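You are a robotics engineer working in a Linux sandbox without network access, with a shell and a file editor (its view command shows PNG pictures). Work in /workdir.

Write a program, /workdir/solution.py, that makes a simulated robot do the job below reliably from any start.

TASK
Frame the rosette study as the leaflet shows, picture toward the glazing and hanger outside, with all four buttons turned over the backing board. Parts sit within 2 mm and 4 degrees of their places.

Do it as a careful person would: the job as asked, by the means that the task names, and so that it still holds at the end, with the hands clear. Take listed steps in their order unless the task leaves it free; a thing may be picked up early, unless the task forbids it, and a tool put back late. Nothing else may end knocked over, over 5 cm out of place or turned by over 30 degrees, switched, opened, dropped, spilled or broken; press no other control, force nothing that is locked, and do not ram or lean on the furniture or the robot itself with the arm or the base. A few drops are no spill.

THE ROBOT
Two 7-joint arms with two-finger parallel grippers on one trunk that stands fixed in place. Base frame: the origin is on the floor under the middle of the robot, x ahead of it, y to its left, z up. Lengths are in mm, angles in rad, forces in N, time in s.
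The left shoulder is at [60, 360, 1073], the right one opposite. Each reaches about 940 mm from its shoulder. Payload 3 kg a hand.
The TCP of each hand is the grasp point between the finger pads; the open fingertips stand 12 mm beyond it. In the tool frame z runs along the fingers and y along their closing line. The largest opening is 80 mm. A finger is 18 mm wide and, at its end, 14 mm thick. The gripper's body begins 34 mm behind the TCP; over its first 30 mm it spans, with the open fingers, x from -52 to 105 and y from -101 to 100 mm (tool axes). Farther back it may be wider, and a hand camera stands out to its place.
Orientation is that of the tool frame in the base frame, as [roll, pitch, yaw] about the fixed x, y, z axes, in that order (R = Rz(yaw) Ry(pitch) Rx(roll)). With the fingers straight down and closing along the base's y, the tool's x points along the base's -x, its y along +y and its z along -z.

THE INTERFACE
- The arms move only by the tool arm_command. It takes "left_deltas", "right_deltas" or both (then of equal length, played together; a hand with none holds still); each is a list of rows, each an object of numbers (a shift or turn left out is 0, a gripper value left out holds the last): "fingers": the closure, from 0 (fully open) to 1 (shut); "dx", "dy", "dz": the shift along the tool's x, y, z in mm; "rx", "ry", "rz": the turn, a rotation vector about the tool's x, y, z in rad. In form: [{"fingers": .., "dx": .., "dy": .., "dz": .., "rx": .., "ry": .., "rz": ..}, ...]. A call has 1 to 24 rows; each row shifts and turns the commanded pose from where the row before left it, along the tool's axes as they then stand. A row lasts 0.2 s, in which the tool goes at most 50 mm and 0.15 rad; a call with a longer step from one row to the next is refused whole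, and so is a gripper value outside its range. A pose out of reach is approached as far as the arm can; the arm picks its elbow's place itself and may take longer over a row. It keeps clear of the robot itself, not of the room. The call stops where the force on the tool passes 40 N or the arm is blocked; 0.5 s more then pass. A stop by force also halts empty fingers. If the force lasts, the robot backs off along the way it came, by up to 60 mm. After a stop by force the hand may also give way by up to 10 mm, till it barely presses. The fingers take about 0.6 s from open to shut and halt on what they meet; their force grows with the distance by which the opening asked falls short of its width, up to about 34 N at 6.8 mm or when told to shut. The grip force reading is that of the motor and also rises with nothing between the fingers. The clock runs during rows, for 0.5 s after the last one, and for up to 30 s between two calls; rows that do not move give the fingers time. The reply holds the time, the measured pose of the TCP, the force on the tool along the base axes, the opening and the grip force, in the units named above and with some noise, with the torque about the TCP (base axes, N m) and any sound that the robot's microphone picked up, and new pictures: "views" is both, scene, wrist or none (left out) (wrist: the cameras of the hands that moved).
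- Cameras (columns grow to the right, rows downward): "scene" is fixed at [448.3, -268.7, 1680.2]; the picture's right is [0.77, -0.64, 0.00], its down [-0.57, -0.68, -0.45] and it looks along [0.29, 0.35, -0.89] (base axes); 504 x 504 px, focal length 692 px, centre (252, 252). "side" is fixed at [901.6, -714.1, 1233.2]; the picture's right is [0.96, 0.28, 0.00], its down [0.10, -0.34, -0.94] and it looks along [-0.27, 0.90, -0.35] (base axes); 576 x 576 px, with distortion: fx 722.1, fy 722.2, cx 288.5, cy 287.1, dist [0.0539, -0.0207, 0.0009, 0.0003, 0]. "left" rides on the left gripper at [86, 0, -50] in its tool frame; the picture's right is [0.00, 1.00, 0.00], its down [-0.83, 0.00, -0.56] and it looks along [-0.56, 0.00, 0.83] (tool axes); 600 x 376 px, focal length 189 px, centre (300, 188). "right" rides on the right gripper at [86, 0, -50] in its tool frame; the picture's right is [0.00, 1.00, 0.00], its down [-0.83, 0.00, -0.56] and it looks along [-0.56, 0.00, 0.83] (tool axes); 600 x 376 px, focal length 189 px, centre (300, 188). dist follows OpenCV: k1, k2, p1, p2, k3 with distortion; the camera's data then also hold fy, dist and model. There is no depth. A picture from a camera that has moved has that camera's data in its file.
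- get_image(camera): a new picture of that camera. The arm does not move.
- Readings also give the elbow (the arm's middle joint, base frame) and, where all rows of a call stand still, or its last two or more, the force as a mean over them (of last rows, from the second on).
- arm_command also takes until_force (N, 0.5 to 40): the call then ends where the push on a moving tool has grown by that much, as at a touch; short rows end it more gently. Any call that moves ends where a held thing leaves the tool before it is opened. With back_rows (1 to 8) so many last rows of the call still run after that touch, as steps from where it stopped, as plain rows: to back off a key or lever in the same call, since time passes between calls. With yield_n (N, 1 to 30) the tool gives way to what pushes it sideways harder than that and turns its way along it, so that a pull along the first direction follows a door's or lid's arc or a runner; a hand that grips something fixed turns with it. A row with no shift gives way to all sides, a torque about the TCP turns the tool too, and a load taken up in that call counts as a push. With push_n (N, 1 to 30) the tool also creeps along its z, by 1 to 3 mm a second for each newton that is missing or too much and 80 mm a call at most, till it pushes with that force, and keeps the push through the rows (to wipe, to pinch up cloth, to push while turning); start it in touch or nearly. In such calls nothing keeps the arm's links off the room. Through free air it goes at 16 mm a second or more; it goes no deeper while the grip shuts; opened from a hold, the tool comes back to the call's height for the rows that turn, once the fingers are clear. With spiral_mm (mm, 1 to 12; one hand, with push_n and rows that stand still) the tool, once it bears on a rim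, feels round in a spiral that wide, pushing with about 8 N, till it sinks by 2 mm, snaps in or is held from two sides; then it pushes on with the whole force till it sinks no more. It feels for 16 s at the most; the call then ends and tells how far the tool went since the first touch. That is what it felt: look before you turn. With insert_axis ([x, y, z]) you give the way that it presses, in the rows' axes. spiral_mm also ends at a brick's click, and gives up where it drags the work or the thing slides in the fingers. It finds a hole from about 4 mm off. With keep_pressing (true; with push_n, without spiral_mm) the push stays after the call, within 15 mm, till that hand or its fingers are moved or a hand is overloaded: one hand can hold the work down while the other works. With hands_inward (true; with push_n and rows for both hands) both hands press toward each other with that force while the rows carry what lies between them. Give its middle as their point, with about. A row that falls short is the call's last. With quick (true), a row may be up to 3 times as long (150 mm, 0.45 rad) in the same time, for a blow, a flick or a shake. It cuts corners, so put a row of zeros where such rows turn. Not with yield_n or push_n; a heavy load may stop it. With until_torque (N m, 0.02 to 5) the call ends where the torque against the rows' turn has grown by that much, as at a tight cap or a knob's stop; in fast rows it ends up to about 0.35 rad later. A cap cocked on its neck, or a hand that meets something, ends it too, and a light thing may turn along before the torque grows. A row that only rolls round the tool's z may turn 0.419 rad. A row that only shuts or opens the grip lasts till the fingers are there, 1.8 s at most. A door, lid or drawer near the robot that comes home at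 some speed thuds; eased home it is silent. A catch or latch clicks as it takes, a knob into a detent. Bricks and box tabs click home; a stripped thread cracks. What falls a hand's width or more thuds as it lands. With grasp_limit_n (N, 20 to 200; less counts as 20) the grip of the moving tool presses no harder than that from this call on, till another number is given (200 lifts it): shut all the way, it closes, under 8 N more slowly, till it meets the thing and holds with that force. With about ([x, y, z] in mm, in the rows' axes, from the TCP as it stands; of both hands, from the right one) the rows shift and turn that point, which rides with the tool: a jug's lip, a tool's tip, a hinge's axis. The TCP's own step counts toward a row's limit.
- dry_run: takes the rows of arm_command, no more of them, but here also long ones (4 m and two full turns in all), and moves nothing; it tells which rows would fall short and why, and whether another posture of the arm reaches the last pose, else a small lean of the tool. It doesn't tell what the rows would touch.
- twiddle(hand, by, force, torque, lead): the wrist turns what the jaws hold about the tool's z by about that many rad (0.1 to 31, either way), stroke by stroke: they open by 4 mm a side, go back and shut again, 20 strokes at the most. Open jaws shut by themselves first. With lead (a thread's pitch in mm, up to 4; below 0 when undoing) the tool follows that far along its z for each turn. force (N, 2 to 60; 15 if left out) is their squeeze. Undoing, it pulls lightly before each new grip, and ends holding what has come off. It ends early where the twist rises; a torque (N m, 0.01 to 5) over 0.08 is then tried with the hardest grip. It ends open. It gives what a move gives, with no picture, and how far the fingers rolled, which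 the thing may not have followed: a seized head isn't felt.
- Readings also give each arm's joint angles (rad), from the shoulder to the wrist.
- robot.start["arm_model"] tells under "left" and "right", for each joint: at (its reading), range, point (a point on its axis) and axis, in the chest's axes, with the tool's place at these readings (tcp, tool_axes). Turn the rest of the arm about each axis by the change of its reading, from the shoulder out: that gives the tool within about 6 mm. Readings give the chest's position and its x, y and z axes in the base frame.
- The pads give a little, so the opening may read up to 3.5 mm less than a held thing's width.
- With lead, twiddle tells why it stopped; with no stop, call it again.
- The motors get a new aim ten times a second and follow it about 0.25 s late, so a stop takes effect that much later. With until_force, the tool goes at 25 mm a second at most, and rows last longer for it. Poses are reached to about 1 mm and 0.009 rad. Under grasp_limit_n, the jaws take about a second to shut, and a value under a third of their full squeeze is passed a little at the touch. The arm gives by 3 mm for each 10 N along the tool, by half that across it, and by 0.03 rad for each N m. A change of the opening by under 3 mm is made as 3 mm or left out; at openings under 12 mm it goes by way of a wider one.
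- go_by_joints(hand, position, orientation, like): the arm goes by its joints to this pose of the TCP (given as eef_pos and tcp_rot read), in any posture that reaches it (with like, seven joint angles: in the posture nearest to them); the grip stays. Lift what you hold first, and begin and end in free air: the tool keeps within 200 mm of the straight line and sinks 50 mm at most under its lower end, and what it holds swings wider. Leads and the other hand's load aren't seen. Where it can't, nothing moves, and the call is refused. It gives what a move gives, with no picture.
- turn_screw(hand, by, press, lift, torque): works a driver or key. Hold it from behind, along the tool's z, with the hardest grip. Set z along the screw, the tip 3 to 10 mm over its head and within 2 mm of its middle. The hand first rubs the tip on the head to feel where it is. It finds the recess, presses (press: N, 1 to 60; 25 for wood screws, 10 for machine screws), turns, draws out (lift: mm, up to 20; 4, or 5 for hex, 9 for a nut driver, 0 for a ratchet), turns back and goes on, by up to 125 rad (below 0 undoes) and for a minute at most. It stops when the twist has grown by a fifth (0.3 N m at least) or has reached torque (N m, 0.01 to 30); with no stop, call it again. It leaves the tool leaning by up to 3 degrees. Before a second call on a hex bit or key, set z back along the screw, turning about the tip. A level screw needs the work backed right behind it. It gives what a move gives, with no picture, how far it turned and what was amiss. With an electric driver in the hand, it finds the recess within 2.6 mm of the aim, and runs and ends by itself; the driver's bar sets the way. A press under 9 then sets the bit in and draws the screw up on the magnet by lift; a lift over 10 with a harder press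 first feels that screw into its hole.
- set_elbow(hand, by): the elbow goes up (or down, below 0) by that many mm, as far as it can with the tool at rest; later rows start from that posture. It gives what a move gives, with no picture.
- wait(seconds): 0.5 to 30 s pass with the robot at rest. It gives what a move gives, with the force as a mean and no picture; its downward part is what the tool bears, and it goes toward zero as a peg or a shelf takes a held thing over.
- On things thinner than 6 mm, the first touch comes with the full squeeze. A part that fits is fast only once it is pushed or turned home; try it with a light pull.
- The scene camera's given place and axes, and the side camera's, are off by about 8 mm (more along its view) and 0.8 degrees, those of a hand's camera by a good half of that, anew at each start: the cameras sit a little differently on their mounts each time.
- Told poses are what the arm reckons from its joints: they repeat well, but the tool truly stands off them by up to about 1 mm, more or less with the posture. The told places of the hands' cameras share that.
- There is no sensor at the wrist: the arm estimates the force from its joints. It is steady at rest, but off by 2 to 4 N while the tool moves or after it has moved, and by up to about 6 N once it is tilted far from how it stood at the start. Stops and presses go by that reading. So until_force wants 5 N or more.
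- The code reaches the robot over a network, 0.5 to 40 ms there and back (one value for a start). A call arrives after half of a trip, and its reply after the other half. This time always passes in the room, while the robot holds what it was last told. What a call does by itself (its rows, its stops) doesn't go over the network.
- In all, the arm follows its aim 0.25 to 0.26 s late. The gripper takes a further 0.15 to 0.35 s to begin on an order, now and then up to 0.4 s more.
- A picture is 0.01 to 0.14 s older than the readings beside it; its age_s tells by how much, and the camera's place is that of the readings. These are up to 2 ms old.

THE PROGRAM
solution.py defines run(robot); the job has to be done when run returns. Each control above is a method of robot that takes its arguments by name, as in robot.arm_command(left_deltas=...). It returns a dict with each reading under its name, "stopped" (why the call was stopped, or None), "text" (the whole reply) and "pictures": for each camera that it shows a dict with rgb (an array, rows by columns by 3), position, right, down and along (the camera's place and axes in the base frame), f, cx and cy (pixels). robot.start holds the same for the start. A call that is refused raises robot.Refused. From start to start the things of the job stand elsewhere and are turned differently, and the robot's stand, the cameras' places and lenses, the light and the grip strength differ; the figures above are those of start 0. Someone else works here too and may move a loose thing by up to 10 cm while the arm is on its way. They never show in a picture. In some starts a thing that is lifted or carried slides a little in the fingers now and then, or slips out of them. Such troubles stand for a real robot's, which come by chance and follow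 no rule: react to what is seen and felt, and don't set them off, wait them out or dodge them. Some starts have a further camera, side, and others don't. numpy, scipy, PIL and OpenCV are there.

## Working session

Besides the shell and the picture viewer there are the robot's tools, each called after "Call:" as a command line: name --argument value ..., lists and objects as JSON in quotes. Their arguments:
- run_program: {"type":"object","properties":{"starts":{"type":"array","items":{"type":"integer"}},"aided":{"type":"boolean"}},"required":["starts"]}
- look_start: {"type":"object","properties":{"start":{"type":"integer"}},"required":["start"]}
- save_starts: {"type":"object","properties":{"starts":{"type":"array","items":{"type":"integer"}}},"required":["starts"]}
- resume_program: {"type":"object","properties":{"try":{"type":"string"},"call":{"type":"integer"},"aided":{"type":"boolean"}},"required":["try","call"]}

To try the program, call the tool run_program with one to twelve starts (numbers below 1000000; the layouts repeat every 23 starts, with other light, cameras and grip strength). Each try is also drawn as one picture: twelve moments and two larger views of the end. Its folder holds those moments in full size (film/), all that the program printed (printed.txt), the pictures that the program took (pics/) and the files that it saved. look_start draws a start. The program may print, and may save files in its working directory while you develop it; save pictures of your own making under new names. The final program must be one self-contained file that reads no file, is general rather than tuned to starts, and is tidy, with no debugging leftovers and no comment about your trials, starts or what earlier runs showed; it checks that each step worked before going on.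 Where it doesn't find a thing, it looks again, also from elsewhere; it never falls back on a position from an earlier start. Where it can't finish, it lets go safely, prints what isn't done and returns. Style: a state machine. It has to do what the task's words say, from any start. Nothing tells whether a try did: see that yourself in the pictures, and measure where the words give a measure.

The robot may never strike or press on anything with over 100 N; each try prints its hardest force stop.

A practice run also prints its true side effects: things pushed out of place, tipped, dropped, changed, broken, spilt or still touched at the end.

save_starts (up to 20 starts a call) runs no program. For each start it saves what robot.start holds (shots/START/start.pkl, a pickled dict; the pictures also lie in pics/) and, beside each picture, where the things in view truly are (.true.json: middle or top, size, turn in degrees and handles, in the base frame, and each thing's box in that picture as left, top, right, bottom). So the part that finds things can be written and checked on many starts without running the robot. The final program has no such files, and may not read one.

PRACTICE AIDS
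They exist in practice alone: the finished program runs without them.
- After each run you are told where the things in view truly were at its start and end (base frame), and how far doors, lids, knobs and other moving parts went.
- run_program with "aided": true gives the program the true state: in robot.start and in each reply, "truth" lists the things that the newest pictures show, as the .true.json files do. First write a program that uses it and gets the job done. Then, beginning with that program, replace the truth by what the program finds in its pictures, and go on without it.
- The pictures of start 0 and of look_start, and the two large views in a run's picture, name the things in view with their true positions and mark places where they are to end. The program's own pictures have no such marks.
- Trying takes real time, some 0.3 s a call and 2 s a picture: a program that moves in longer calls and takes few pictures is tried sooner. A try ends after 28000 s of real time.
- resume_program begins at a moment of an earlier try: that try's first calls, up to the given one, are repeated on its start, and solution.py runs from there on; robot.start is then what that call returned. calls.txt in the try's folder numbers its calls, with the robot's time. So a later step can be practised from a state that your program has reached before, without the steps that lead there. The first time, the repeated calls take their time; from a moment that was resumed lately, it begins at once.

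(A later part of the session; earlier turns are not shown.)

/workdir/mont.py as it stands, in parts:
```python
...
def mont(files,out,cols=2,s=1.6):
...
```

Call:
run_program --starts '[1,2,3,5,6,7,9,10,11,13,16,19]' --aided true

```text
start 1: the program ran to its end; ended at 230 s after 179 calls; force stops 0; side effects: none; picture: runs/024_start1/film.png
truly, at the start (base frame, mm): picture frame middle [595.0, 159.0, 769.0], turned -38.0 degrees; glazing pane middle [720.0, -40.0, 821.0], turned -45.0 degrees; window mount middle [747.0, -13.0, 821.0], turned -45.0 degrees; rosette study middle [771.0, 11.0, 821.0], turned -45.0 degrees; backing board middle [797.0, 38.0, 821.0], turned -45.0 degrees; framing leaflet middle [721.0, 361.0, 893.0], turned -45.0 degrees; back turn button middle [628.0, 217.0, 782.0], turned to 0.0 degrees (shut 0.0, open 90.0); left turn button middle [520.0, 205.0, 782.0], turned to 0.0 degrees (shut 0.0, open 90.0); right turn button middle [671.0, 112.0, 782.0], turned to 0.0 degrees (shut 0.0, open 90.0); front turn button middle [563.0, 101.0, 782.0], turned to 0.0 degrees (shut 0.0, open 90.0); framing rack middle [762.0, 2.0, 797.0], turned -45.0 degrees; brush drawer middle [570.0, 273.0, 648.0], slid to 0.0 (shut 0.0, open 300.0); blank sheet middle [948.0, -198.0, 760.0], its own corners [[836.0, -200.0, 761.0], [961.0, -308.0, 761.0], [1059.0, -195.0, 761.0], [934.0, -87.0, 761.0]], 100% lying open
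truly, at the end (base frame, mm): picture frame middle [594.0, 158.0, 769.0], turned -39.0 degrees; glazing pane middle [595.0, -19.0, 764.0], turned -62.0 degrees; window mount middle [751.0, -10.0, 821.0], turned -46.0 degrees; rosette study middle [776.0, 13.0, 821.0], turned -46.0 degrees; backing board middle [803.0, 39.0, 821.0], turned -46.0 degrees; front turn button middle [561.0, 100.0, 782.0], turned to 0.0 degrees (shut 0.0, open 90.0); right turn button middle [669.0, 111.0, 782.0], turned to 0.0 degrees (shut 0.0, open 90.0); left turn button middle [519.0, 205.0, 782.0], turned to 0.0 degrees (shut 0.0, open 90.0); framing rack middle [767.0, 5.0, 797.0], turned -46.0 degrees; back turn button middle [628.0, 216.0, 782.0], turned to 0.0 degrees (shut 0.0, open 90.0); brush drawer middle [570.0, 273.0, 648.0], slid to 0.0 (shut 0.0, open 300.0); framing leaflet middle [721.0, 361.0, 893.0], turned -45.0 degrees; blank sheet middle [948.0, -198.0, 760.0], its own corners [[836.0, -200.0, 761.0], [961.0, -308.0, 761.0], [1059.0, -195.0, 761.0], [934.0, -87.0, 761.0]], 100% lying open
truly, parts that move: back turn button turns from 0 (shut) to 90 (open) degrees: 0 at the start, 0 to 0 on the way, 0 at the end; left turn button turns from 0 (shut) to 90 (open) degrees: 0 at the start, 0 to 0 on the way, 0 at the end; right turn button turns from 0 (shut) to 90 (open) degrees: 0 at the start, 0 to 0 on the way, 0 at the end; front turn button turns from 0 (shut) to 90 (open) degrees: 0 at the start, 0 to 0 on the way, 0 at the end; brush drawer slides from 0 (shut) to 300 (open) mm: 0 at the start, 0 to 0 on the way, 0 at the end
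carry: the held thing left the tool
tip_up: the fingers shut to 0.0 mm, which isn't the glazing pane
tip_up: the glazing pane didn't come up
tip_up: the glazing pane didn't come up
tip_up: the fingers shut to 0.0 mm, which isn't the glazing pane
tip_up: the glazing pane didn't come up

start 2: the program ran to its end; ended at 138 s after 86 calls; force stops 0; side effects: none; picture: runs/024_start2/film.png
truly, at the start (base frame, mm): picture frame middle [572.0, 40.0, 769.0], turned -60.0 degrees; glazing pane middle [774.0, -221.0, 821.0], turned -11.0 degrees; window mount middle [781.0, -184.0, 821.0], turned -11.0 degrees; rosette study middle [788.0, -150.0, 821.0], turned -11.0 degrees; backing board middle [795.0, -114.0, 821.0], turned -11.0 degrees; left turn button middle [519.0, 111.0, 782.0], turned to 0.0 degrees (shut 0.0, open 90.0); back turn button middle [624.0, 82.0, 782.0], turned to 0.0 degrees (shut 0.0, open 90.0); front turn button middle [519.0, -1.0, 782.0], turned to 0.0 degrees (shut 0.0, open 90.0); framing leaflet middle [721.0, 219.0, 893.0], turned -45.0 degrees; right turn button middle [624.0, -31.0, 782.0], turned to 0.0 degrees (shut 0.0, open 90.0); brush drawer middle [570.0, 131.0, 648.0], slid to 0.0 (shut 0.0, open 300.0); framing rack middle [785.0, -162.0, 797.0], turned -11.0 degrees
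truly, at the end (base frame, mm): picture frame middle [572.0, 40.0, 769.0], turned -60.0 degrees; glazing pane middle [634.0, -150.0, 765.0], turned 26.0 degrees; window mount middle [783.0, -193.0, 821.0], turned -11.0 degrees; rosette study middle [788.0, -150.0, 821.0], turned -11.0 degrees; backing board middle [795.0, -114.0, 821.0], turned -11.0 degrees; framing rack middle [786.0, -162.0, 797.0], turned -11.0 degrees; right turn button middle [624.0, -31.0, 782.0], turned to 0.0 degrees (shut 0.0, open 90.0); blank sheet middle [948.0, -339.0, 760.0], its own corners [[836.0, -342.0, 761.0], [961.0, -450.0, 761.0], [1059.0, -337.0, 761.0], [934.0, -229.0, 761.0]], 100% lying open; back turn button middle [624.0, 82.0, 782.0], turned to 0.0 degrees (shut 0.0, open 90.0); paper towel middle [1071.0, -124.0, 760.0], its own corners [[976.0, -104.0, 761.0], [1055.0, -220.0, 760.0], [1166.0, -144.0, 760.0], [1088.0, -28.0, 761.0]], 100% lying open; flower painting middle [999.0, 52.0, 761.0], its own corners [[885.0, 54.0, 762.0], [1012.0, -58.0, 763.0], [1110.0, 49.0, 762.0], [990.0, 162.0, 762.0]], 100% lying open; front turn button middle [519.0, -1.0, 782.0], turned to 0.0 degrees (shut 0.0, open 90.0); mixing flap middle [1135.0, -159.0, 772.0], turned to 180.0 degrees (shut 0.0, open 180.0); framing leaflet middle [721.0, 219.0, 893.0], turned -45.0 degrees; left turn button middle [519.0, 111.0, 782.0], turned to 0.0 degrees (shut 0.0, open 90.0); small watercolour block cover middle [388.0, 869.0, 872.0], turned to -0.0 degrees (shut 0.0, open 180.0)
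truly, parts that move: left turn button turns from 0 (shut) to 90 (open) degrees: 0 at the start, 0 to 0 on the way, 0 at the end; back turn button turns from 0 (shut) to 90 (open) degrees: 0 at the start, 0 to 0 on the way, 0 at the end; front turn button turns from 0 (shut) to 90 (open) degrees: 0 at the start, 0 to 0 on the way, 0 at the end; right turn button turns from 0 (shut) to 90 (open) degrees: 0 at the start, 0 to 0 on the way, 0 at the end; brush drawer slides from 0 (shut) to 300 (open) mm: 0 at the start, 0 to 0 on the way, 0 at the end; small watercolour block cover turns from 0 (shut) to 180 (open) degrees: -0 at the start, -0 to -0 on the way, -0 at the end; mixing flap turns from 0 (shut) to 180 (open) degrees: 180 at the start, 180 to 180 on the way, 180 at the end
carry: the held thing left the tool
choose: the next step is out of reach
choose: the next step is out of reach
choose: the next step is out of reach
choose: the next step is out of reach
choose: the next step is out of reach

start 3: the program ran to its end; ended at 232 s after 167 calls; force stops 0; side effects: fr mount on the floor; picture: runs/024_start3/film.png
truly, at the start (base frame, mm): picture frame middle [693.0, -88.0, 769.0], turned -144.0 degrees; glazing pane middle [815.0, -272.0, 821.0], turned -40.0 degrees; window mount middle [840.0, -244.0, 821.0], turned -40.0 degrees; rosette study middle [862.0, -217.0, 821.0], turned -40.0 degrees; backing board middle [886.0, -189.0, 821.0], turned -40.0 degrees; framing leaflet middle [793.0, 137.0, 893.0], turned -45.0 degrees; front turn button middle [646.0, -41.0, 782.0], turned to 0.0 degrees (shut 0.0, open 90.0); left turn button middle [758.0, -27.0, 782.0], turned to 0.0 degrees (shut 0.0, open 90.0);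 right turn button middle [628.0, -148.0, 782.0], turned to 0.0 degrees (shut 0.0, open 90.0); back turn button middle [740.0, -135.0, 782.0], turned to 0.0 degrees (shut 0.0, open 90.0)
truly, at the end (base frame, mm): picture frame middle [692.0, -86.0, 769.0], turned -144.0 degrees; glazing pane middle [692.0, -85.0, 768.0], turned 36.0 degrees; window mount middle [613.0, -397.0, 1.0], turned -80.0 degrees; rosette study middle [863.0, -216.0, 821.0], turned -41.0 degrees; backing board middle [888.0, -188.0, 821.0], turned -41.0 degrees; right turn button middle [626.0, -146.0, 782.0], turned to 0.0 degrees (shut 0.0, open 90.0); back turn button middle [738.0, -134.0, 782.0], turned to 0.0 degrees (shut 0.0, open 90.0); front turn button middle [645.0, -39.0, 782.0], turned to 0.0 degrees (shut 0.0, open 90.0); left turn button middle [757.0, -26.0, 782.0], turned to 0.0 degrees (shut 0.0, open 90.0); framing rack middle [855.0, -225.0, 797.0], turned -41.0 degrees; framing leaflet middle [793.0, 137.0, 893.0], turned -45.0 degrees; small watercolour block cover middle [458.0, 798.0, 872.0], turned to -0.0 degrees (shut 0.0, open 180.0); small watercolour block middle [460.0, 799.0, 865.0], turned -53.0 degrees
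truly, parts that move: front turn button turns from 0 (shut) to 90 (open) degrees: 0 at the start, 0 to 0 on the way, 0 at the end; left turn button turns from 0 (shut) to 90 (open) degrees: 0 at the start, 0 to 0 on the way, 0 at the end; right turn button turns from 0 (shut) to 90 (open) degrees: 0 at the start, 0 to 0 on the way, 0 at the end; back turn button turns from 0 (shut) to 90 (open) degrees: 0 at the start, 0 to 0 on the way, 0 at the end; small watercolour block cover turns from 0 (shut) to 180 (open) degrees: -0 at the start, -0 to -0 on the way, -0 at the end; brush drawer slides from 0 (shut) to 300 (open) mm: 0 at the start, 0 to 0 on the way, 0 at the end
carry: the held thing left the tool
seek: the window mount isn't to be found
seek: the window mount isn't to be found
seek: the window mount isn't to be found
seek: the window mount isn't to be found
seek: the window mount isn't to be found

start 5: the program ran to its end; ended at 255 s after 177 calls; force stops 0; side effects: fr study on the floor; picture: runs/024_start5/film.png
truly, at the start (base frame, mm): picture frame middle [486.0, -218.0, 769.0], turned -155.0 degrees; glazing pane middle [443.0, -498.0, 821.0], turned -72.0 degrees; window mount middle [479.0, -487.0, 821.0], turned -72.0 degrees; rosette study middle [511.0, -476.0, 821.0], turned -72.0 degrees; backing board middle [547.0, -465.0, 821.0], turned -72.0 degrees; front turn button middle [449.0, -162.0, 782.0], turned to 0.0 degrees (shut 0.0, open 90.0); left turn button middle [561.0, -171.0, 782.0], turned to 0.0 degrees (shut 0.0, open 90.0); right turn button middle [411.0, -264.0, 782.0], turned to 0.0 degrees (shut 0.0, open 90.0); back turn button middle [523.0, -273.0, 782.0], turned to 0.0 degrees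 (shut 0.0, open 90.0); framing rack middle [500.0, -480.0, 797.0], turned -72.0 degrees; framing leaflet middle [726.0, -258.0, 893.0], turned -90.0 degrees; brush drawer middle [546.0, -210.0, 648.0], slid to 0.0 (shut 0.0, open 300.0)
truly, at the end (base frame, mm): picture frame middle [490.0, -222.0, 769.0], turned -153.0 degrees; glazing pane middle [490.0, -223.0, 768.0], turned -153.0 degrees; window mount middle [491.0, -222.0, 771.0], turned -153.0 degrees; rosette study middle [271.0, -388.0, 1.0], turned -92.0 degrees; backing board middle [548.0, -465.0, 821.0], turned -73.0 degrees; framing leaflet middle [726.0, -258.0, 893.0], turned -90.0 degrees; left turn button middle [564.0, -173.0, 782.0], turned to 0.0 degrees (shut 0.0, open 90.0); back turn button middle [529.0, -276.0, 782.0], turned to 0.0 degrees (shut 0.0, open 90.0); front turn button middle [452.0, -168.0, 782.0], turned to 0.0 degrees (shut 0.0, open 90.0); sketching pencil middle [940.0, -147.0, 764.0], turned 4.0 degrees; right turn button middle [416.0, -271.0, 782.0], turned to 0.0 degrees (shut 0.0, open 90.0); pencil sketch middle [910.0, 0.0, 760.0], its own corners [[844.0, 90.0, 761.0], [827.0, -74.0, 761.0], [976.0, -90.0, 761.0], [993.0, 74.0, 761.0]], 100% lying open; brush drawer middle [546.0, -210.0, 648.0], slid to 0.0 (shut 0.0, open 300.0); framing rack middle [501.0, -480.0, 797.0], turned -73.0 degrees
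truly, parts that move: front turn button turns from 0 (shut) to 90 (open) degrees: 0 at the start, 0 to 0 on the way, 0 at the end; left turn button turns from 0 (shut) to 90 (open) degrees: 0 at the start, 0 to 0 on the way, 0 at the end; right turn button turns from 0 (shut) to 90 (open) degrees: 0 at the start, 0 to 0 on the way, 0 at the end; back turn button turns from 0 (shut) to 90 (open) degrees: 0 at the start, 0 to 0 on the way, 0 at the end; brush drawer slides from 0 (shut) to 300 (open) mm: 0 at the start, 0 to 0 on the way, 0 at the end; mixing flap turns from 0 (shut) to 180 (open) degrees: 180 at the start, 180 to 180 on the way, 180 at the end
carry: the held thing left the tool
choose: the next step is out of reach
choose: the next step is out of reach
choose: the next step is out of reach
tip_up: the fingers shut to 0.0 mm, which isn't the rosette study
choose: the next step is out of reach

start 6: the program ran to its end; ended at 152 s after 111 calls; force stops 0; side effects: fr glazing on the floor; picture: runs/024_start6/film.png
truly, at the start (base frame, mm): picture frame middle [553.0, 124.0, 769.0], turned 102.0 degrees; glazing pane middle [732.0, -129.0, 821.0], turned -26.0 degrees; window mount middle [748.0, -95.0, 821.0], turned -26.0 degrees; rosette study middle [763.0, -64.0, 821.0], turned -26.0 degrees; backing board middle [779.0, -31.0, 821.0], turned -26.0 degrees; framing leaflet middle [721.0, 290.0, 893.0], turned -45.0 degrees; right turn button middle [525.0, 208.0, 782.0], turned to 0.0 degrees (shut 0.0, open 90.0); front turn button middle [616.0, 148.0, 782.0], turned to 0.0 degrees (shut 0.0, open 90.0); back turn button middle [491.0, 100.0, 782.0], turned to 0.0 degrees (shut 0.0, open 90.0); left turn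 button middle [582.0, 40.0, 782.0], turned to 0.0 degrees (shut 0.0, open 90.0); framing rack middle [758.0, -75.0, 797.0], turned -26.0 degrees
truly, at the end (base frame, mm): picture frame middle [553.0, 124.0, 769.0], turned 102.0 degrees; glazing pane middle [861.0, -1137.0, 1.0], turned 130.0 degrees; window mount middle [749.0, -94.0, 821.0], turned -26.0 degrees; rosette study middle [762.0, -66.0, 821.0], turned -26.0 degrees; backing board middle [780.0, -30.0, 821.0], turned -26.0 degrees; framing leaflet middle [721.0, 290.0, 893.0], turned -45.0 degrees; front turn button middle [616.0, 148.0, 782.0], turned to 0.0 degrees (shut 0.0, open 90.0); right turn button middle [525.0, 208.0, 782.0], turned to 0.0 degrees (shut 0.0, open 90.0); left turn button middle [582.0, 40.0, 782.0], turned to 0.0 degrees (shut 0.0, open 90.0); flower painting middle [999.0, 123.0, 761.0], its own corners [[885.0, 125.0, 762.0], [1012.0, 13.0, 763.0], [1110.0, 120.0, 762.0], [989.0, 233.0, 762.0]], 100% lying open; back turn button middle [491.0, 100.0, 782.0], turned to 0.0 degrees (shut 0.0, open 90.0); framing rack middle [758.0, -75.0, 797.0], turned -26.0 degrees; rinsing jar middle [1120.0, 217.0, 820.0], turned -41.0 degrees; brush drawer middle [570.0, 202.0, 648.0], slid to 0.0 (shut 0.0, open 300.0); clean water jar middle [1082.0, 403.0, 815.0], turned -57.0 degrees
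truly, parts that move: right turn button turns from 0 (shut) to 90 (open) degrees: 0 at the start, 0 to 0 on the way, 0 at the end; front turn button turns from 0 (shut) to 90 (open) degrees: 0 at the start, 0 to 0 on the way, 0 at the end; back turn button turns from 0 (shut) to 90 (open) degrees: 0 at the start, 0 to 0 on the way, 0 at the end; left turn button turns from 0 (shut) to 90 (open) degrees: 0 at the start, 0 to 0 on the way, 0 at the end; brush drawer slides from 0 (shut) to 300 (open) mm: 0 at the start, 0 to 0 on the way, 0 at the end
carry: the held thing left the tool
tip_up: the glazing pane didn't come up
choose: the next step is out of reach
choose: the next step is out of reach
choose: the next step is out of reach
seek: the left hand finds no place to look from

start 7: the program ran to its end; ended at 152 s after 102 calls; force stops 0; side effects: fr glazing on the floor; picture: runs/024_start7/film.png
truly, at the start (base frame, mm): picture frame middle [583.0, 93.0, 769.0], turned 147.0 degrees; glazing pane middle [749.0, -147.0, 821.0], turned -47.0 degrees; window mount middle [776.0, -122.0, 821.0], turned -47.0 degrees; rosette study middle [801.0, -98.0, 821.0], turned -47.0 degrees; backing board middle [828.0, -73.0, 821.0], turned -47.0 degrees; right turn button middle [504.0, 133.0, 782.0], turned to 0.0 degrees (shut 0.0, open 90.0); front turn button middle [611.0, 154.0, 782.0], turned to 0.0 degrees (shut 0.0, open 90.0); back turn button middle [556.0, 32.0, 782.0], turned to 0.0 degrees (shut 0.0, open 90.0); framing leaflet middle [756.0, 255.0, 893.0], turned -45.0 degrees; left turn button middle [663.0, 54.0, 782.0], turned to 0.0 degrees (shut 0.0, open 90.0); framing rack middle [792.0, -106.0, 797.0],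 turned -47.0 degrees; brush drawer middle [605.0, 167.0, 648.0], slid to 0.0 (shut 0.0, open 300.0)
truly, at the end (base frame, mm): picture frame middle [583.0, 93.0, 769.0], turned 147.0 degrees; glazing pane middle [190.0, -272.0, 1.0], turned 124.0 degrees; window mount middle [777.0, -121.0, 821.0], turned -47.0 degrees; rosette study middle [802.0, -97.0, 821.0], turned -47.0 degrees; backing board middle [829.0, -72.0, 821.0], turned -47.0 degrees; framing leaflet middle [756.0, 255.0, 893.0], turned -45.0 degrees; left turn button middle [663.0, 54.0, 782.0], turned to 0.0 degrees (shut 0.0, open 90.0); front turn button middle [611.0, 154.0, 782.0], turned to 0.0 degrees (shut 0.0, open 90.0); framing rack middle [793.0, -106.0, 797.0], turned -47.0 degrees; back turn button middle [556.0, 32.0, 782.0], turned to 0.0 degrees (shut 0.0, open 90.0); right turn button middle [504.0, 133.0, 782.0], turned to 0.0 degrees (shut 0.0, open 90.0); flower painting middle [1034.0, 87.0, 761.0], its own corners [[921.0, 90.0, 762.0], [1047.0, -22.0, 763.0], [1145.0, 85.0, 762.0], [1025.0, 198.0, 762.0]], 100% lying open; brush drawer middle [605.0, 167.0, 648.0], slid to 0.0 (shut 0.0, open 300.0); rinsing jar middle [1155.0, 181.0, 820.0], turned -41.0 degrees
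truly, parts that move: right turn button turns from 0 (shut) to 90 (open) degrees: 0 at the start, 0 to 0 on the way, 0 at the end; front turn button turns from 0 (shut) to 90 (open) degrees: 0 at the start, 0 to 0 on the way, 0 at the end; back turn button turns from 0 (shut) to 90 (open) degrees: 0 at the start, 0 to 0 on the way, 0 at the end; left turn button turns from 0 (shut) to 90 (open) degrees: 0 at the start, 0 to 0 on the way, 0 at the end; brush drawer slides from 0 (shut) to 300 (open) mm: 0 at the start, 0 to 0 on the way, 0 at the end
carry: the held thing left the tool
tip_up: the glazing pane didn't come up
choose: the next step is out of reach
choose: the next step is out of reach
choose: the next step is out of reach
choose: the next step is out of reach

start 9: the program ran to its end; ended at 137 s after 99 calls; force stops 0; side effects: none; picture: runs/024_start9/film.png
truly, at the start (base frame, mm): picture frame middle [723.0, 142.0, 769.0], turned -94.0 degrees; glazing pane middle [673.0, -100.0, 821.0], turned -83.0 degrees; window mount middle [710.0, -96.0, 821.0], turned -83.0 degrees; rosette study middle [745.0, -92.0, 821.0], turned -83.0 degrees; backing board middle [781.0, -87.0, 821.0], turned -83.0 degrees; front turn button middle [657.0, 137.0, 782.0], turned to 0.0 degrees (shut 0.0, open 90.0); left turn button middle [720.0, 230.0, 782.0], turned to 0.0 degrees (shut 0.0, open 90.0); right turn button middle [726.0, 53.0, 782.0], turned to 0.0 degrees (shut 0.0, open 90.0); blank sheet middle [730.0, -360.0, 760.0], its own corners [[649.0, -283.0, 761.0], [661.0, -448.0, 761.0], [811.0, -437.0, 761.0], [799.0, -272.0, 761.0]], 100% lying open; back turn button middle [790.0, 147.0, 782.0], turned to 0.0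 degrees (shut 0.0, open 90.0); framing rack middle [732.0, -93.0, 797.0], turned -83.0 degrees
truly, at the end (base frame, mm): picture frame middle [724.0, 139.0, 769.0], turned -92.0 degrees; glazing pane middle [724.0, 139.0, 768.0], turned -92.0 degrees; window mount middle [716.0, -98.0, 821.0], turned -85.0 degrees; rosette study middle [750.0, -94.0, 821.0], turned -85.0 degrees; backing board middle [787.0, -91.0, 821.0], turned -85.0 degrees; right turn button middle [731.0, 51.0, 782.0], turned to 0.0 degrees (shut 0.0, open 90.0); front turn button middle [658.0, 132.0, 782.0], turned to 0.0 degrees (shut 0.0, open 90.0); back turn button middle [791.0, 147.0, 782.0], turned to 0.0 degrees (shut 0.0, open 90.0); left turn button middle [718.0, 228.0, 782.0], turned to 0.0 degrees (shut 0.0, open 90.0); framing rack middle [738.0, -95.0, 797.0], turned -85.0 degrees; brush drawer middle [796.0, 240.0, 648.0], slid to 0.0 (shut 0.0, open 300.0); framing leaflet middle [965.0, 195.0, 893.0], turned -90.0 degrees; flower painting middle [1043.0, -120.0, 761.0], its own corners [[964.0, -38.0, 762.0], [975.0, -206.0, 763.0], [1120.0, -200.0, 762.0], [1114.0, -35.0, 762.0]], 100% lying open; kneaded eraser middle [1164.0, 59.0, 766.0]
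truly, parts that move: front turn button turns from 0 (shut) to 90 (open) degrees: 0 at the start, 0 to 0 on the way, 0 at the end; left turn button turns from 0 (shut) to 90 (open) degrees: 0 at the start, 0 to 0 on the way, 0 at the end; right turn button turns from 0 (shut) to 90 (open) degrees: 0 at the start, 0 to 0 on the way, 0 at the end; back turn button turns from 0 (shut) to 90 (open) degrees: 0 at the start, 0 to 0 on the way, 0 at the end; brush drawer slides from 0 (shut) to 300 (open) mm: 0 at the start, 0 to 0 on the way, 0 at the end
carry: the held thing left the tool

start 10: the program ran to its end; ended at 266 s after 183 calls; force stops 0; side effects: none; picture: runs/024_start10/film.png
truly, at the start (base frame, mm): picture frame middle [487.0, -285.0, 769.0], turned -99.0 degrees; glazing pane middle [428.0, -594.0, 821.0], turned -84.0 degrees; window mount middle [465.0, -590.0, 821.0], turned -84.0 degrees; rosette study middle [499.0, -586.0, 821.0], turned -84.0 degrees; backing board middle [536.0, -582.0, 821.0], turned -84.0 degrees; left turn button middle [491.0, -196.0, 782.0], turned to 0.0 degrees (shut 0.0, open 90.0); framing leaflet middle [714.0, -261.0, 893.0], turned -91.0 degrees; right turn button middle [483.0, -373.0, 782.0], turned to 0.0 degrees (shut 0.0, open 90.0); framing rack middle [487.0, -587.0, 797.0], turned -84.0 degrees; back turn button middle [554.0, -285.0, 782.0], turned to 0.0 degrees (shut 0.0, open 90.0); front turn button middle [421.0, -284.0, 782.0], turned to 0.0 degrees (shut 0.0, open 90.0); brush drawer middle [546.0, -210.0, 648.0], slid to 0.0 (shut 0.0, open 300.0); pencil sketch middle [910.0, 0.0, 760.0], its own corners [[844.0, 90.0, 761.0], [827.0, -74.0, 761.0], [976.0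, -90.0, 761.0], [993.0, 74.0, 761.0]], 100% lying open; sketching pencil middle [940.0, -147.0, 764.0], turned 4.0 degrees; blank sheet middle [480.0, -810.0, 760.0], its own corners [[399.0, -733.0, 761.0], [411.0, -898.0, 761.0], [561.0, -887.0, 761.0], [549.0, -722.0, 761.0]], 100% lying open
truly, at the end (base frame, mm): picture frame middle [484.0, -285.0, 769.0], turned -100.0 degrees; glazing pane middle [484.0, -284.0, 768.0], turned 80.0 degrees; window mount middle [486.0, -588.0, 841.0], turned -83.0 degrees; rosette study middle [500.0, -586.0, 821.0], turned -83.0 degrees; backing board middle [536.0, -582.0, 821.0], turned -83.0 degrees; framing rack middle [487.0, -587.0, 797.0], turned -83.0 degrees; right turn button middle [479.0, -373.0, 782.0], turned to 0.0 degrees (shut 0.0, open 90.0); blank sheet middle [480.0, -810.0, 760.0], its own corners [[399.0, -733.0, 761.0], [411.0, -898.0, 761.0], [561.0, -887.0, 761.0], [549.0, -722.0, 761.0]], 100% lying open; paper towel middle [720.0, -745.0, 760.0], its own corners [[667.0, -664.0, 761.0], [640.0, -801.0, 760.0], [773.0, -827.0, 760.0], [799.0, -689.0, 761.0]], 100% lying open; back turn button middle [551.0, -286.0, 782.0], turned to 0.0 degrees (shut 0.0, open 90.0); front turn button middle [417.0, -284.0, 782.0], turned to 0.0 degrees (shut 0.0, open 90.0); flower painting middle [793.0, -570.0, 761.0], its own corners [[714.0, -488.0, 762.0], [725.0, -656.0, 763.0], [870.0, -650.0, 762.0], [864.0, -485.0, 762.0]], 100% lying open; mixing flap middle [740.0, -815.0, 772.0], turned to 180.0 degrees (shut 0.0, open 180.0); bronze pan middle [811.0, -725.0, 767.0], turned -90.0 degrees; copper pan middle [811.0, -741.0, 767.0], turned -90.0 degrees; framing leaflet middle [714.0, -261.0, 893.0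], turned -91.0 degrees
truly, parts that move: left turn button turns from 0 (shut) to 90 (open) degrees: 0 at the start, 0 to 0 on the way, 0 at the end; right turn button turns from 0 (shut) to 90 (open) degrees: 0 at the start, 0 to 0 on the way, 0 at the end; back turn button turns from 0 (shut) to 90 (open) degrees: 0 at the start, 0 to 0 on the way, 0 at the end; front turn button turns from 0 (shut) to 90 (open) degrees: 0 at the start, 0 to 0 on the way, 0 at the end; brush drawer slides from 0 (shut) to 300 (open) mm: 0 at the start, 0 to 0 on the way, 0 at the end; mixing flap turns from 0 (shut) to 180 (open) degrees: 180 at the start, 180 to 180 on the way, 180 at the end
carry: the held thing left the tool
tip_up: the fingers shut to 0.0 mm, which isn't the window mount
tip_up: the fingers shut to 0.0 mm, which isn't the window mount
tip_up: the fingers shut to 0.0 mm, which isn't the window mount
choose: the next step is out of reach
choose: the next step is out of reach

start 11: the program ran to its end; ended at 182 s after 120 calls; force stops 0; side effects: none; picture: runs/024_start11/film.png
truly, at the start (base frame, mm): picture frame middle [489.0, -255.0, 769.0], turned -179.0 degrees; glazing pane middle [444.0, -521.0, 821.0], turned -123.0 degrees; window mount middle [475.0, -541.0, 821.0], turned -123.0 degrees; rosette study middle [504.0, -560.0, 821.0], turned -123.0 degrees; backing board middle [535.0, -580.0, 821.0], turned -123.0 degrees; framing rack middle [494.0, -553.0, 797.0], turned -123.0 degrees; back turn button middle [500.0, -321.0, 782.0], turned to 0.0 degrees (shut 0.0, open 90.0); right turn button middle [401.0, -267.0, 782.0], turned to 0.0 degrees (shut 0.0, open 90.0); front turn button middle [478.0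, -190.0, 782.0], turned to 0.0 degrees (shut 0.0, open 90.0); left turn button middle [577.0, -243.0, 782.0], turned to 0.0 degrees (shut 0.0, open 90.0); framing leaflet middle [715.0, -256.0, 893.0], turned -90.0 degrees
truly, at the end (base frame, mm): picture frame middle [489.0, -257.0, 769.0], turned -178.0 degrees; glazing pane middle [490.0, -258.0, 768.0], turned -178.0 degrees; window mount middle [431.0, -461.0, 781.0], turned -129.0 degrees; rosette study middle [505.0, -561.0, 821.0], turned -124.0 degrees; backing board middle [536.0, -582.0, 821.0], turned -124.0 degrees; framing rack middle [495.0, -554.0, 797.0], turned -124.0 degrees; back turn button middle [501.0, -323.0, 782.0], turned to 0.0 degrees (shut 0.0, open 90.0); right turn button middle [401.0, -270.0, 782.0], turned to 0.0 degrees (shut 0.0, open 90.0); left turn button middle [576.0, -245.0, 782.0], turned to 0.0 degrees (shut 0.0, open 90.0); front turn button middle [477.0, -192.0, 782.0], turned to 0.0 degrees (shut 0.0, open 90.0); framing leaflet middle [715.0, -256.0, 893.0], turned -90.0 degrees; blank sheet middle [480.0, -810.0, 760.0], its own corners [[399.0, -733.0, 761.0], [411.0, -898.0, 761.0], [561.0, -887.0, 761.0], [549.0, -722.0, 761.0]], 100% lying open; brush drawer middle [546.0, -210.0, 648.0], slid to 0.0 (shut 0.0, open 300.0); flower painting middle [793.0, -570.0, 761.0], its own corners [[714.0, -488.0, 762.0], [725.0, -656.0, 763.0], [870.0, -650.0, 762.0], [864.0, -485.0, 762.0]], 100% lying open; paper towel middle [720.0, -745.0, 760.0], its own corners [[667.0, -664.0, 761.0], [640.0, -801.0, 760.0], [773.0, -827.0, 760.0], [799.0, -689.0, 761.0]], 100% lying open
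truly, parts that move: back turn button turns from 0 (shut) to 90 (open) degrees: 0 at the start, 0 to 0 on the way, 0 at the end; right turn button turns from 0 (shut) to 90 (open) degrees: 0 at the start, 0 to 0 on the way, 0 at the end; front turn button turns from 0 (shut) to 90 (open) degrees: 0 at the start, 0 to 0 on the way, 0 at the end; left turn button turns from 0 (shut) to 90 (open) degrees: 0 at the start, 0 to 0 on the way, 0 at the end; brush drawer slides from 0 (shut) to 300 (open) mm: 0 at the start, 0 to 0 on the way, 0 at the end; mixing flap turns from 0 (shut) to 180 (open) degrees: 180 at the start, 180 to 180 on the way, 180 at the end
carry: the held thing left the tool
choose: the next step is out of reach
choose: the next step is out of reach
choose: the next step is out of reach
choose: the next step is out of reach
choose: the next step is out of reach

start 13: the program ran to its end; ended at 141 s after 86 calls; force stops 0; side effects: none; picture: runs/024_start13/film.png
truly, at the start (base frame, mm): picture frame middle [634.0, 103.0, 769.0], turned -123.0 degrees; glazing pane middle [790.0, -117.0, 821.0], turned -31.0 degrees; window mount middle [809.0, -85.0, 821.0], turned -31.0 degrees; rosette study middle [826.0, -55.0, 821.0], turned -31.0 degrees; backing board middle [845.0, -23.0, 821.0], turned -31.0 degrees; front turn button middle [573.0, 131.0, 782.0], turned to 0.0 degrees (shut 0.0, open 90.0); right turn button middle [594.0, 24.0, 782.0], turned to 0.0 degrees (shut 0.0, open 90.0); left turn button middle [674.0, 182.0, 782.0], turned to 0.0 degrees (shut 0.0, open 90.0); back turn button middle [694.0, 76.0, 782.0], turned to 0.0 degrees (shut 0.0, open 90.0); framing leaflet middle [792.0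, 277.0, 893.0], turned -44.0 degrees; brush drawer middle [640.0, 202.0, 648.0], slid to 0.0 (shut 0.0, open 300.0)
truly, at the end (base frame, mm): picture frame middle [634.0, 103.0, 769.0], turned -123.0 degrees; glazing pane middle [803.0, -95.0, 840.0], turned -31.0 degrees; window mount middle [810.0, -84.0, 821.0], turned -31.0 degrees; rosette study middle [827.0, -54.0, 821.0], turned -31.0 degrees; backing board middle [846.0, -23.0, 821.0], turned -31.0 degrees; framing rack middle [821.0, -65.0, 797.0], turned -31.0 degrees; back turn button middle [694.0, 76.0, 782.0], turned to 0.0 degrees (shut 0.0, open 90.0); right turn button middle [594.0, 24.0, 782.0], turned to 0.0 degrees (shut 0.0, open 90.0); blank sheet middle [1018.0, -268.0, 760.0], its own corners [[907.0, -271.0, 761.0], [1031.0, -379.0, 761.0], [1130.0, -266.0, 761.0], [1005.0, -158.0, 761.0]], 100% lying open; left turn button middle [674.0, 182.0, 782.0], turned to 0.0 degrees (shut 0.0, open 90.0); front turn button middle [573.0, 131.0, 782.0], turned to 0.0 degrees (shut 0.0, open 90.0); framing leaflet middle [792.0, 277.0, 893.0], turned -44.0 degrees; paper towel middle [1142.0, -53.0, 760.0], its own corners [[1047.0, -33.0, 761.0], [1125.0, -148.0, 760.0], [1237.0, -73.0, 760.0], [1159.0, 43.0, 761.0]], 100% lying open; flower painting middle [1070.0, 123.0, 761.0], its own corners [[956.0, 125.0, 762.0], [1083.0, 13.0, 763.0], [1181.0, 120.0, 762.0], [1060.0, 233.0, 762.0]], 100% lying open; brush drawer middle [640.0, 202.0, 648.0], slid to 0.0 (shut 0.0, open 300.0)
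truly, parts that move: front turn button turns from 0 (shut) to 90 (open) degrees: 0 at the start, 0 to 0 on the way, 0 at the end; right turn button turns from 0 (shut) to 90 (open) degrees: 0 at the start, 0 to 0 on the way, 0 at the end; left turn button turns from 0 (shut) to 90 (open) degrees: 0 at the start, 0 to 0 on the way, 0 at the end; back turn button turns from 0 (shut) to 90 (open) degrees: 0 at the start, 0 to 0 on the way, 0 at the end; brush drawer slides from 0 (shut) to 300 (open) mm: 0 at the start, 0 to 0 on the way, 0 at the end
carry: the held thing left the tool
choose: the next step is out of reach
choose: the next step is out of reach
choose: the next step is out of reach
choose: the next step is out of reach
choose: the next step is out of reach

start 16: the program ran to its end; ended at 285 s after 204 calls; force stops 0; side effects: none; picture: runs/024_start16/film.png
truly, at the start (base frame, mm): picture frame middle [507.0, 163.0, 769.0], turned -88.0 degrees; glazing pane middle [496.0, -145.0, 821.0], turned -79.0 degrees; window mount middle [533.0, -138.0, 821.0], turned -79.0 degrees; rosette study middle [567.0, -131.0, 821.0], turned -79.0 degrees; backing board middle [603.0, -124.0, 821.0], turned -79.0 degrees; framing leaflet middle [762.0, 191.0, 893.0], turned -88.0 degrees; back turn button middle [572.0, 175.0, 782.0], turned to 0.0 degrees (shut 0.0, open 90.0); framing rack middle [555.0, -133.0, 797.0], turned -79.0 degrees; paper towel middle [770.0, -295.0, 760.0], its own corners [[717.0, -214.0, 761.0], [690.0, -351.0, 760.0], [823.0, -377.0, 760.0], [849.0, -239.0, 761.0]], 100% lying open; blank sheet middle [530.0, -360.0, 760.0], its own corners [[449.0, -283.0, 761.0], [461.0, -448.0, 761.0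], [610.0, -437.0, 761.0], [599.0, -273.0, 761.0]], 100% lying open; left turn button middle [494.0, 251.0, 782.0], turned to 0.0 degrees (shut 0.0, open 90.0); mixing flap middle [790.0, -365.0, 772.0], turned to 180.0 degrees (shut 0.0, open 180.0); right turn button middle [519.0, 75.0, 782.0], turned to 0.0 degrees (shut 0.0, open 90.0); front turn button middle [441.0, 151.0, 782.0], turned to 0.0 degrees (shut 0.0, open 90.0); bronze pan middle [861.0, -275.0, 767.0], turned -90.0 degrees; copper pan middle [861.0, -291.0, 767.0], turned -90.0 degrees
truly, at the end (base frame, mm): picture frame middle [496.0, 151.0, 769.0], turned -95.0 degrees; glazing pane middle [501.0, 157.0, 779.0], turned -94.0 degrees; window mount middle [536.0, -134.0, 821.0], turned -80.0 degrees; rosette study middle [570.0, -128.0, 821.0], turned -80.0 degrees; backing board middle [603.0, -122.0, 821.0], turned -80.0 degrees; back turn button middle [563.0, 155.0, 782.0], turned to 0.0 degrees (shut 0.0, open 90.0); left turn button middle [494.0, 240.0, 782.0], turned to 0.0 degrees (shut 0.0, open 90.0); front turn button middle [429.0, 147.0, 782.0], turned to 0.0 degrees (shut 0.0, open 90.0); right turn button middle [498.0, 63.0, 782.0], turned to 0.0 degrees (shut 0.0, open 90.0); framing leaflet middle [762.0, 191.0, 893.0], turned -88.0 degrees; brush drawer middle [596.0, 240.0, 648.0], slid to 0.0 (shut 0.0, open 300.0); framing rack middle [557.0, -130.0, 797.0], turned -80.0 degrees
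truly, parts that move: back turn button turns from 0 (shut) to 90 (open) degrees: 0 at the start, 0 to 0 on the way, 0 at the end; left turn button turns from 0 (shut) to 90 (open) degrees: 0 at the start, 0 to 0 on the way, 0 at the end; mixing flap turns from 0 (shut) to 180 (open) degrees: 180 at the start, 180 to 180 on the way, 180 at the end; right turn button turns from 0 (shut) to 90 (open) degrees: 0 at the start, 0 to 0 on the way, 0 at the end; front turn button turns from 0 (shut) to 90 (open) degrees: 0 at the start, 0 to 0 on the way, 0 at the end; brush drawer slides from 0 (shut) to 300 (open) mm: 0 at the start, 0 to 0 on the way, 0 at the end
carry: the held thing left the tool
choose: the next step is out of reach
choose: the next step is out of reach
choose: the next step is out of reach
press: the glazing pane doesn't lie flat
tip_up: the fingers shut to 0.0 mm, which isn't the glazing pane

start 19: the program ran to its end; ended at 246 s after 156 calls; force stops 0; side effects: none; picture: runs/024_start19/film.png
truly, at the start (base frame, mm): picture frame middle [442.0, -304.0, 769.0], turned -94.0 degrees; glazing pane middle [381.0, -644.0, 821.0], turned -73.0 degrees; window mount middle [417.0, -633.0, 821.0], turned -73.0 degrees; rosette study middle [450.0, -623.0, 821.0], turned -73.0 degrees; backing board middle [486.0, -613.0, 821.0], turned -73.0 degrees; right turn button middle [447.0, -393.0, 782.0], turned to 0.0 degrees (shut 0.0, open 90.0); framing rack middle [438.0, -627.0, 797.0], turned -73.0 degrees; left turn button middle [438.0, -216.0, 782.0], turned to 0.0 degrees (shut 0.0, open 90.0); front turn button middle [376.0, -310.0, 782.0], turned to 0.0 degrees (shut 0.0, open 90.0); back turn button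 middle [508.0, -299.0, 782.0], turned to 0.0 degrees (shut 0.0, open 90.0); framing leaflet middle [665.0, -305.0, 893.0], turned -90.0 degrees; flower painting middle [743.0, -620.0, 761.0], its own corners [[664.0, -538.0, 762.0], [675.0, -706.0, 763.0], [820.0, -700.0, 762.0], [814.0, -535.0, 762.0]], 100% lying open; brush drawer middle [496.0, -260.0, 648.0], slid to 0.0 (shut 0.0, open 300.0); blank sheet middle [430.0, -860.0, 760.0], its own corners [[349.0, -783.0, 761.0], [361.0, -948.0, 761.0], [511.0, -937.0, 761.0], [499.0, -772.0, 761.0]], 100% lying open
truly, at the end (base frame, mm): picture frame middle [439.0, -305.0, 769.0], turned -94.0 degrees; glazing pane middle [438.0, -305.0, 768.0], turned 86.0 degrees; window mount middle [438.0, -305.0, 771.0], turned 86.0 degrees; rosette study middle [471.0, -617.0, 841.0], turned -72.0 degrees; backing board middle [485.0, -612.0, 821.0], turned -72.0 degrees; framing rack middle [438.0, -627.0, 797.0], turned -72.0 degrees; right turn button middle [442.0, -393.0, 782.0], turned to 0.0 degrees (shut 0.0, open 90.0); blank sheet middle [430.0, -860.0, 760.0], its own corners [[349.0, -783.0, 761.0], [361.0, -948.0, 761.0], [511.0, -937.0, 761.0], [499.0, -772.0, 761.0]], 100% lying open; paper towel middle [670.0, -795.0, 760.0], its own corners [[617.0, -714.0, 761.0], [590.0, -851.0, 760.0], [723.0, -877.0, 760.0], [749.0, -739.0, 761.0]], 100% lying open; flower painting middle [743.0, -620.0, 761.0], its own corners [[664.0, -538.0, 762.0], [675.0, -706.0, 763.0], [820.0, -700.0, 762.0], [814.0, -535.0, 762.0]], 100% lying open; back turn button middle [505.0, -300.0, 782.0], turned to 0.0 degrees (shut 0.0, open 90.0); front turn button middle [372.0, -310.0, 782.0], turned to 0.0 degrees (shut 0.0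, open 90.0); mixing flap middle [690.0, -865.0, 772.0], turned to 180.0 degrees (shut 0.0, open 180.0); framing leaflet middle [665.0, -305.0, 893.0], turned -90.0 degrees; copper pan middle [761.0, -791.0, 767.0], turned -90.0 degrees; deep gold pan middle [761.0, -807.0, 767.0], turned -90.0 degrees
truly, parts that move: right turn button turns from 0 (shut) to 90 (open) degrees: 0 at the start, 0 to 0 on the way, 0 at the end; left turn button turns from 0 (shut) to 90 (open) degrees: 0 at the start, 0 to 0 on the way, 0 at the end; front turn button turns from 0 (shut) to 90 (open) degrees: 0 at the start, 0 to 0 on the way, 0 at the end; back turn button turns from 0 (shut) to 90 (open) degrees: 0 at the start, 0 to 0 on the way, 0 at the end; brush drawer slides from 0 (shut) to 300 (open) mm: 0 at the start, 0 to 0 on the way, 0 at the end; mixing flap turns from 0 (shut) to 180 (open) degrees: 180 at the start, 180 to 180 on the way, 180 at the end
carry: the held thing left the tool
choose: the next step is out of reach
choose: the next step is out of reach
choose: the next step is out of reach
choose: the next step is out of reach
choose: the next step is out of reach
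```

```bash
cd /workdir && for s in 1 2 3 5 6 7 9 10 11 13 16 19; do echo == $s; grep -e 'NOTE drop' -e 'NOTE lies' -e TIP_UP -e 'NOTE tr' -B1 runs/024_start$s/out.txt | grep -e NOTE -e TIP_UP | head -4 | cut -c13-190; grep 'NOTE fallen' runs/024_start$s/out.txt | sed -n 2p | cut -c13-170; done
```

```text
== 1
NOTE drop 0 row 2 0.25
NOTE lies rack [-99. -97.  22.] frame [-119.  106.    4.]
TIP_UP glazing pane left u-56 g-15 h180 up0 bite(25, 12)
NOTE tr [-1,1,21] y-0 t158 f[-48,27] | [-1,1,21] y-0 t158 f[-44,29] | [-1,7,20] y1 t159 f[-42,35] | [-5,32,5] y-0 t164 f[-36,42] | [-5,32,5] y-0 t164 f[-28,53] | [-5,32,5] y-0 t1
NOTE fallen 0.89 [624.8   3.3 781.7] yaw -63 tilt 22 true [624.0, 2.0, 781.0] yaw -63.0 tilt 158 z [759.0, 802.0]
== 2
NOTE drop 0 row 5 0.2
NOTE lies rack [ 1. 13. 59.] frame [-273.  -96.   41.]
NOTE lies rack [ 0. 12. 60.] frame [-273.  -95.   42.]
NOTE lies rack [ 0. 12. 60.] frame [-272.  -95.   42.]
NOTE fallen 0.85 [ 790.5 -150.3  819.1] yaw -12 tilt 86 true [634.0, -150.0, 765.0] yaw 26.0 tilt 175 z [756.0, 774.0]
== 3
NOTE drop 1 row 6 0.38
NOTE fallen 0.10 [691.6 -88.  778.2] yaw 36 tilt 1 true [613.0, -397.0, 1.0] yaw -80.0 tilt 180 z [0.0, 3.0]
== 5
NOTE drop 2 row 4 0.28
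NOTE lies rack [-160.  157.   59.] frame [  73. -100.   41.]
NOTE fallen 0.82 [ 683.4 -182.4  788.5] yaw -90 tilt 12 true [271.0, -388.0, 1.0] yaw -92.0 tilt 180 z [0.0, 2.0]
NOTE lies rack [-229.  264.   28.] frame [190. -50.  10.]
NOTE fallen 0.71 [ 601.8 -280.2  819. ] yaw -93 tilt 56 true [271.0, -388.0, 1.0] yaw -92.0 tilt 180 z [0.0, 2.0]
== 6
NOTE drop 0 row 7 0.26
NOTE fallen 0.67 [801.4 161.5 817.7] yaw 49 tilt 34 true [861.0, -1137.0, 1.0] yaw 130.0 tilt 0 z [0.0, 2.0]
NOTE lies rack [-62. 232.  58.] frame [ -17. -251.   40.]
TIP_UP glazing pane left u-56 g15 h180 up0 bite(10, 3)
NOTE fallen 0.67 [801.4 161.5 817.7] yaw 49 tilt 34 true [861.0, -1137.0, 1.0] yaw 130.0 tilt 0 z [0.0, 2.0]
== 7
NOTE drop 0 row 1 0.09
NOTE lies rack [-101.   62.   73.] frame [-201.  -31.   55.]
TIP_UP glazing pane right u42 g0 h180 up180 bite(30, 20)
NOTE tr [-218,-608,-759] y-12 t180 f[-34,87] | [-218,-608,-759] y-12 t180 f[-30,89] | [-218,-608,-759] y-12 t180 f[-29,79] | [-218,-608,-759] y-12 t180 f[-28,65] | [-218,-608,-75
NOTE fallen 0.71 [771.2   9.6 832.9] yaw -44 tilt 42 true [190.0, -272.0, 1.0] yaw 124.0 tilt 180 z [0.0, 2.0]
== 9
NOTE drop 0 row 2 0.26
NOTE lies rack [-109.  -73.   27.] frame [-140.   64.    9.]
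TIP_UP glazing pane left u28 g0 h0 up180 bite(25, 12)
NOTE tr [-1,0,27] y-0 t174 f[-51,7] | [0,1,27] y-0 t174 f[-46,9] | [0,2,30] y-2 t174 f[-47,19] | [1,5,38] y-4 t169 f[-42,34] | [0,12,50] y-5 t156 f[-31,57] | [-2,20,62] y-5 t139 
NOTE fallen 0.90 [649.3   5.7 787.4] yaw -101 tilt 6 true [649.0, 7.0, 787.0] yaw -101.0 tilt 174 z [777.0, 797.0]
== 10
NOTE drop 1 row 0 0.02
NOTE lies rack [ 1.  0. 81.] frame [-299.  -53.   63.]
TIP_UP window mount right u-28 g0 h0 up0 bite(30, 20)
NOTE tr [0,0,81] y0 t112 f[55,106] | [0,0,81] y0 t112 f[59,106] | [0,0,81] y0 t112 f[61,105] | [-1,2,82] y0 t110 f[63,104] | [-1,5,83] y0 t107 f[66,103] | [0,8,84] y0 t104 f[70,1
NOTE fallen 0.75 [ 487.4 -587.7  841. ] yaw -83 tilt 68 true [487.0, -588.0, 841.0] yaw -83.0 tilt 112 z [792.0, 891.0]
== 11
NOTE drop 1 row 0 0.05
NOTE lies rack [ -42. -104.   21.] frame [ -63. -201.    3.]
NOTE lies rack [ -42. -104.   21.] frame [ -63. -202.    3.]
NOTE lies rack [ -42. -105.   21.] frame [ -63. -202.    3.]
NOTE fallen 0.79 [ 431.8 -460.1  780.6] yaw -129 tilt 20 true [431.0, -461.0, 781.0] yaw -129.0 tilt 20 z [760.0, 802.0]
== 13
NOTE drop 0 row 1 0.06
NOTE lies rack [  0. -35.  81.] frame [ -73. -250.   63.]
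NOTE lies rack [  0. -36.  81.] frame [ -73. -251.   63.]
NOTE lies rack [ -0. -36.  81.] frame [ -73. -251.   63.]
NOTE fallen 0.87 [803.4 -94.  840.8] yaw -31 tilt 64 true [803.0, -95.0, 840.0] yaw -31.0 tilt 115 z [792.0, 889.0]
== 16
NOTE drop 0 row 2 0.18
NOTE lies rack [-14. -79.  33.] frame [-297.   42.   15.]
NOTE lies rack [-14. -79.  34.] frame [-297.   42.   16.]
NOTE lies rack [-14. -79.  33.] frame [-297.   42.   15.]
NOTE fallen 0.89 [ 474.2 -136.4  793.3] yaw -79 tilt 0 true [474.0, -136.0, 793.0] yaw -79.0 tilt 180 z [792.0, 795.0]
== 19
NOTE drop 2 row 0 0.02
NOTE lies rack [ 0. 34. 81.] frame [-309.  -55.   63.]
NOTE lies rack [ 0. 35. 82.] frame [-309.  -55.   64.]
NOTE lies rack [ 0. 35. 82.] frame [-309.  -56.   64.]
NOTE fallen 0.87 [ 470.9 -618.1  841.1] yaw -72 tilt 66 true [471.0, -617.0, 841.0] yaw -72.0 tilt 114 z [792.0, 890.0]
```

```bash
cd /workdir && python3 - <<'E'
import re,glob,mont
fs=[]
for s in (1,2,3,5,6,7,9,10,11,13,16,19):
    L=[l for l in open(f'runs/024_start{s}/out.txt') if 'NOTE fallen' in l]
    n=int(L[1][1:4]); fs.append(f'runs/024_start{s}/d{n:03}.jpg')
mont.mont(fs,'v/a.jpg',3,.45)
E
```

```text
(no output)
```

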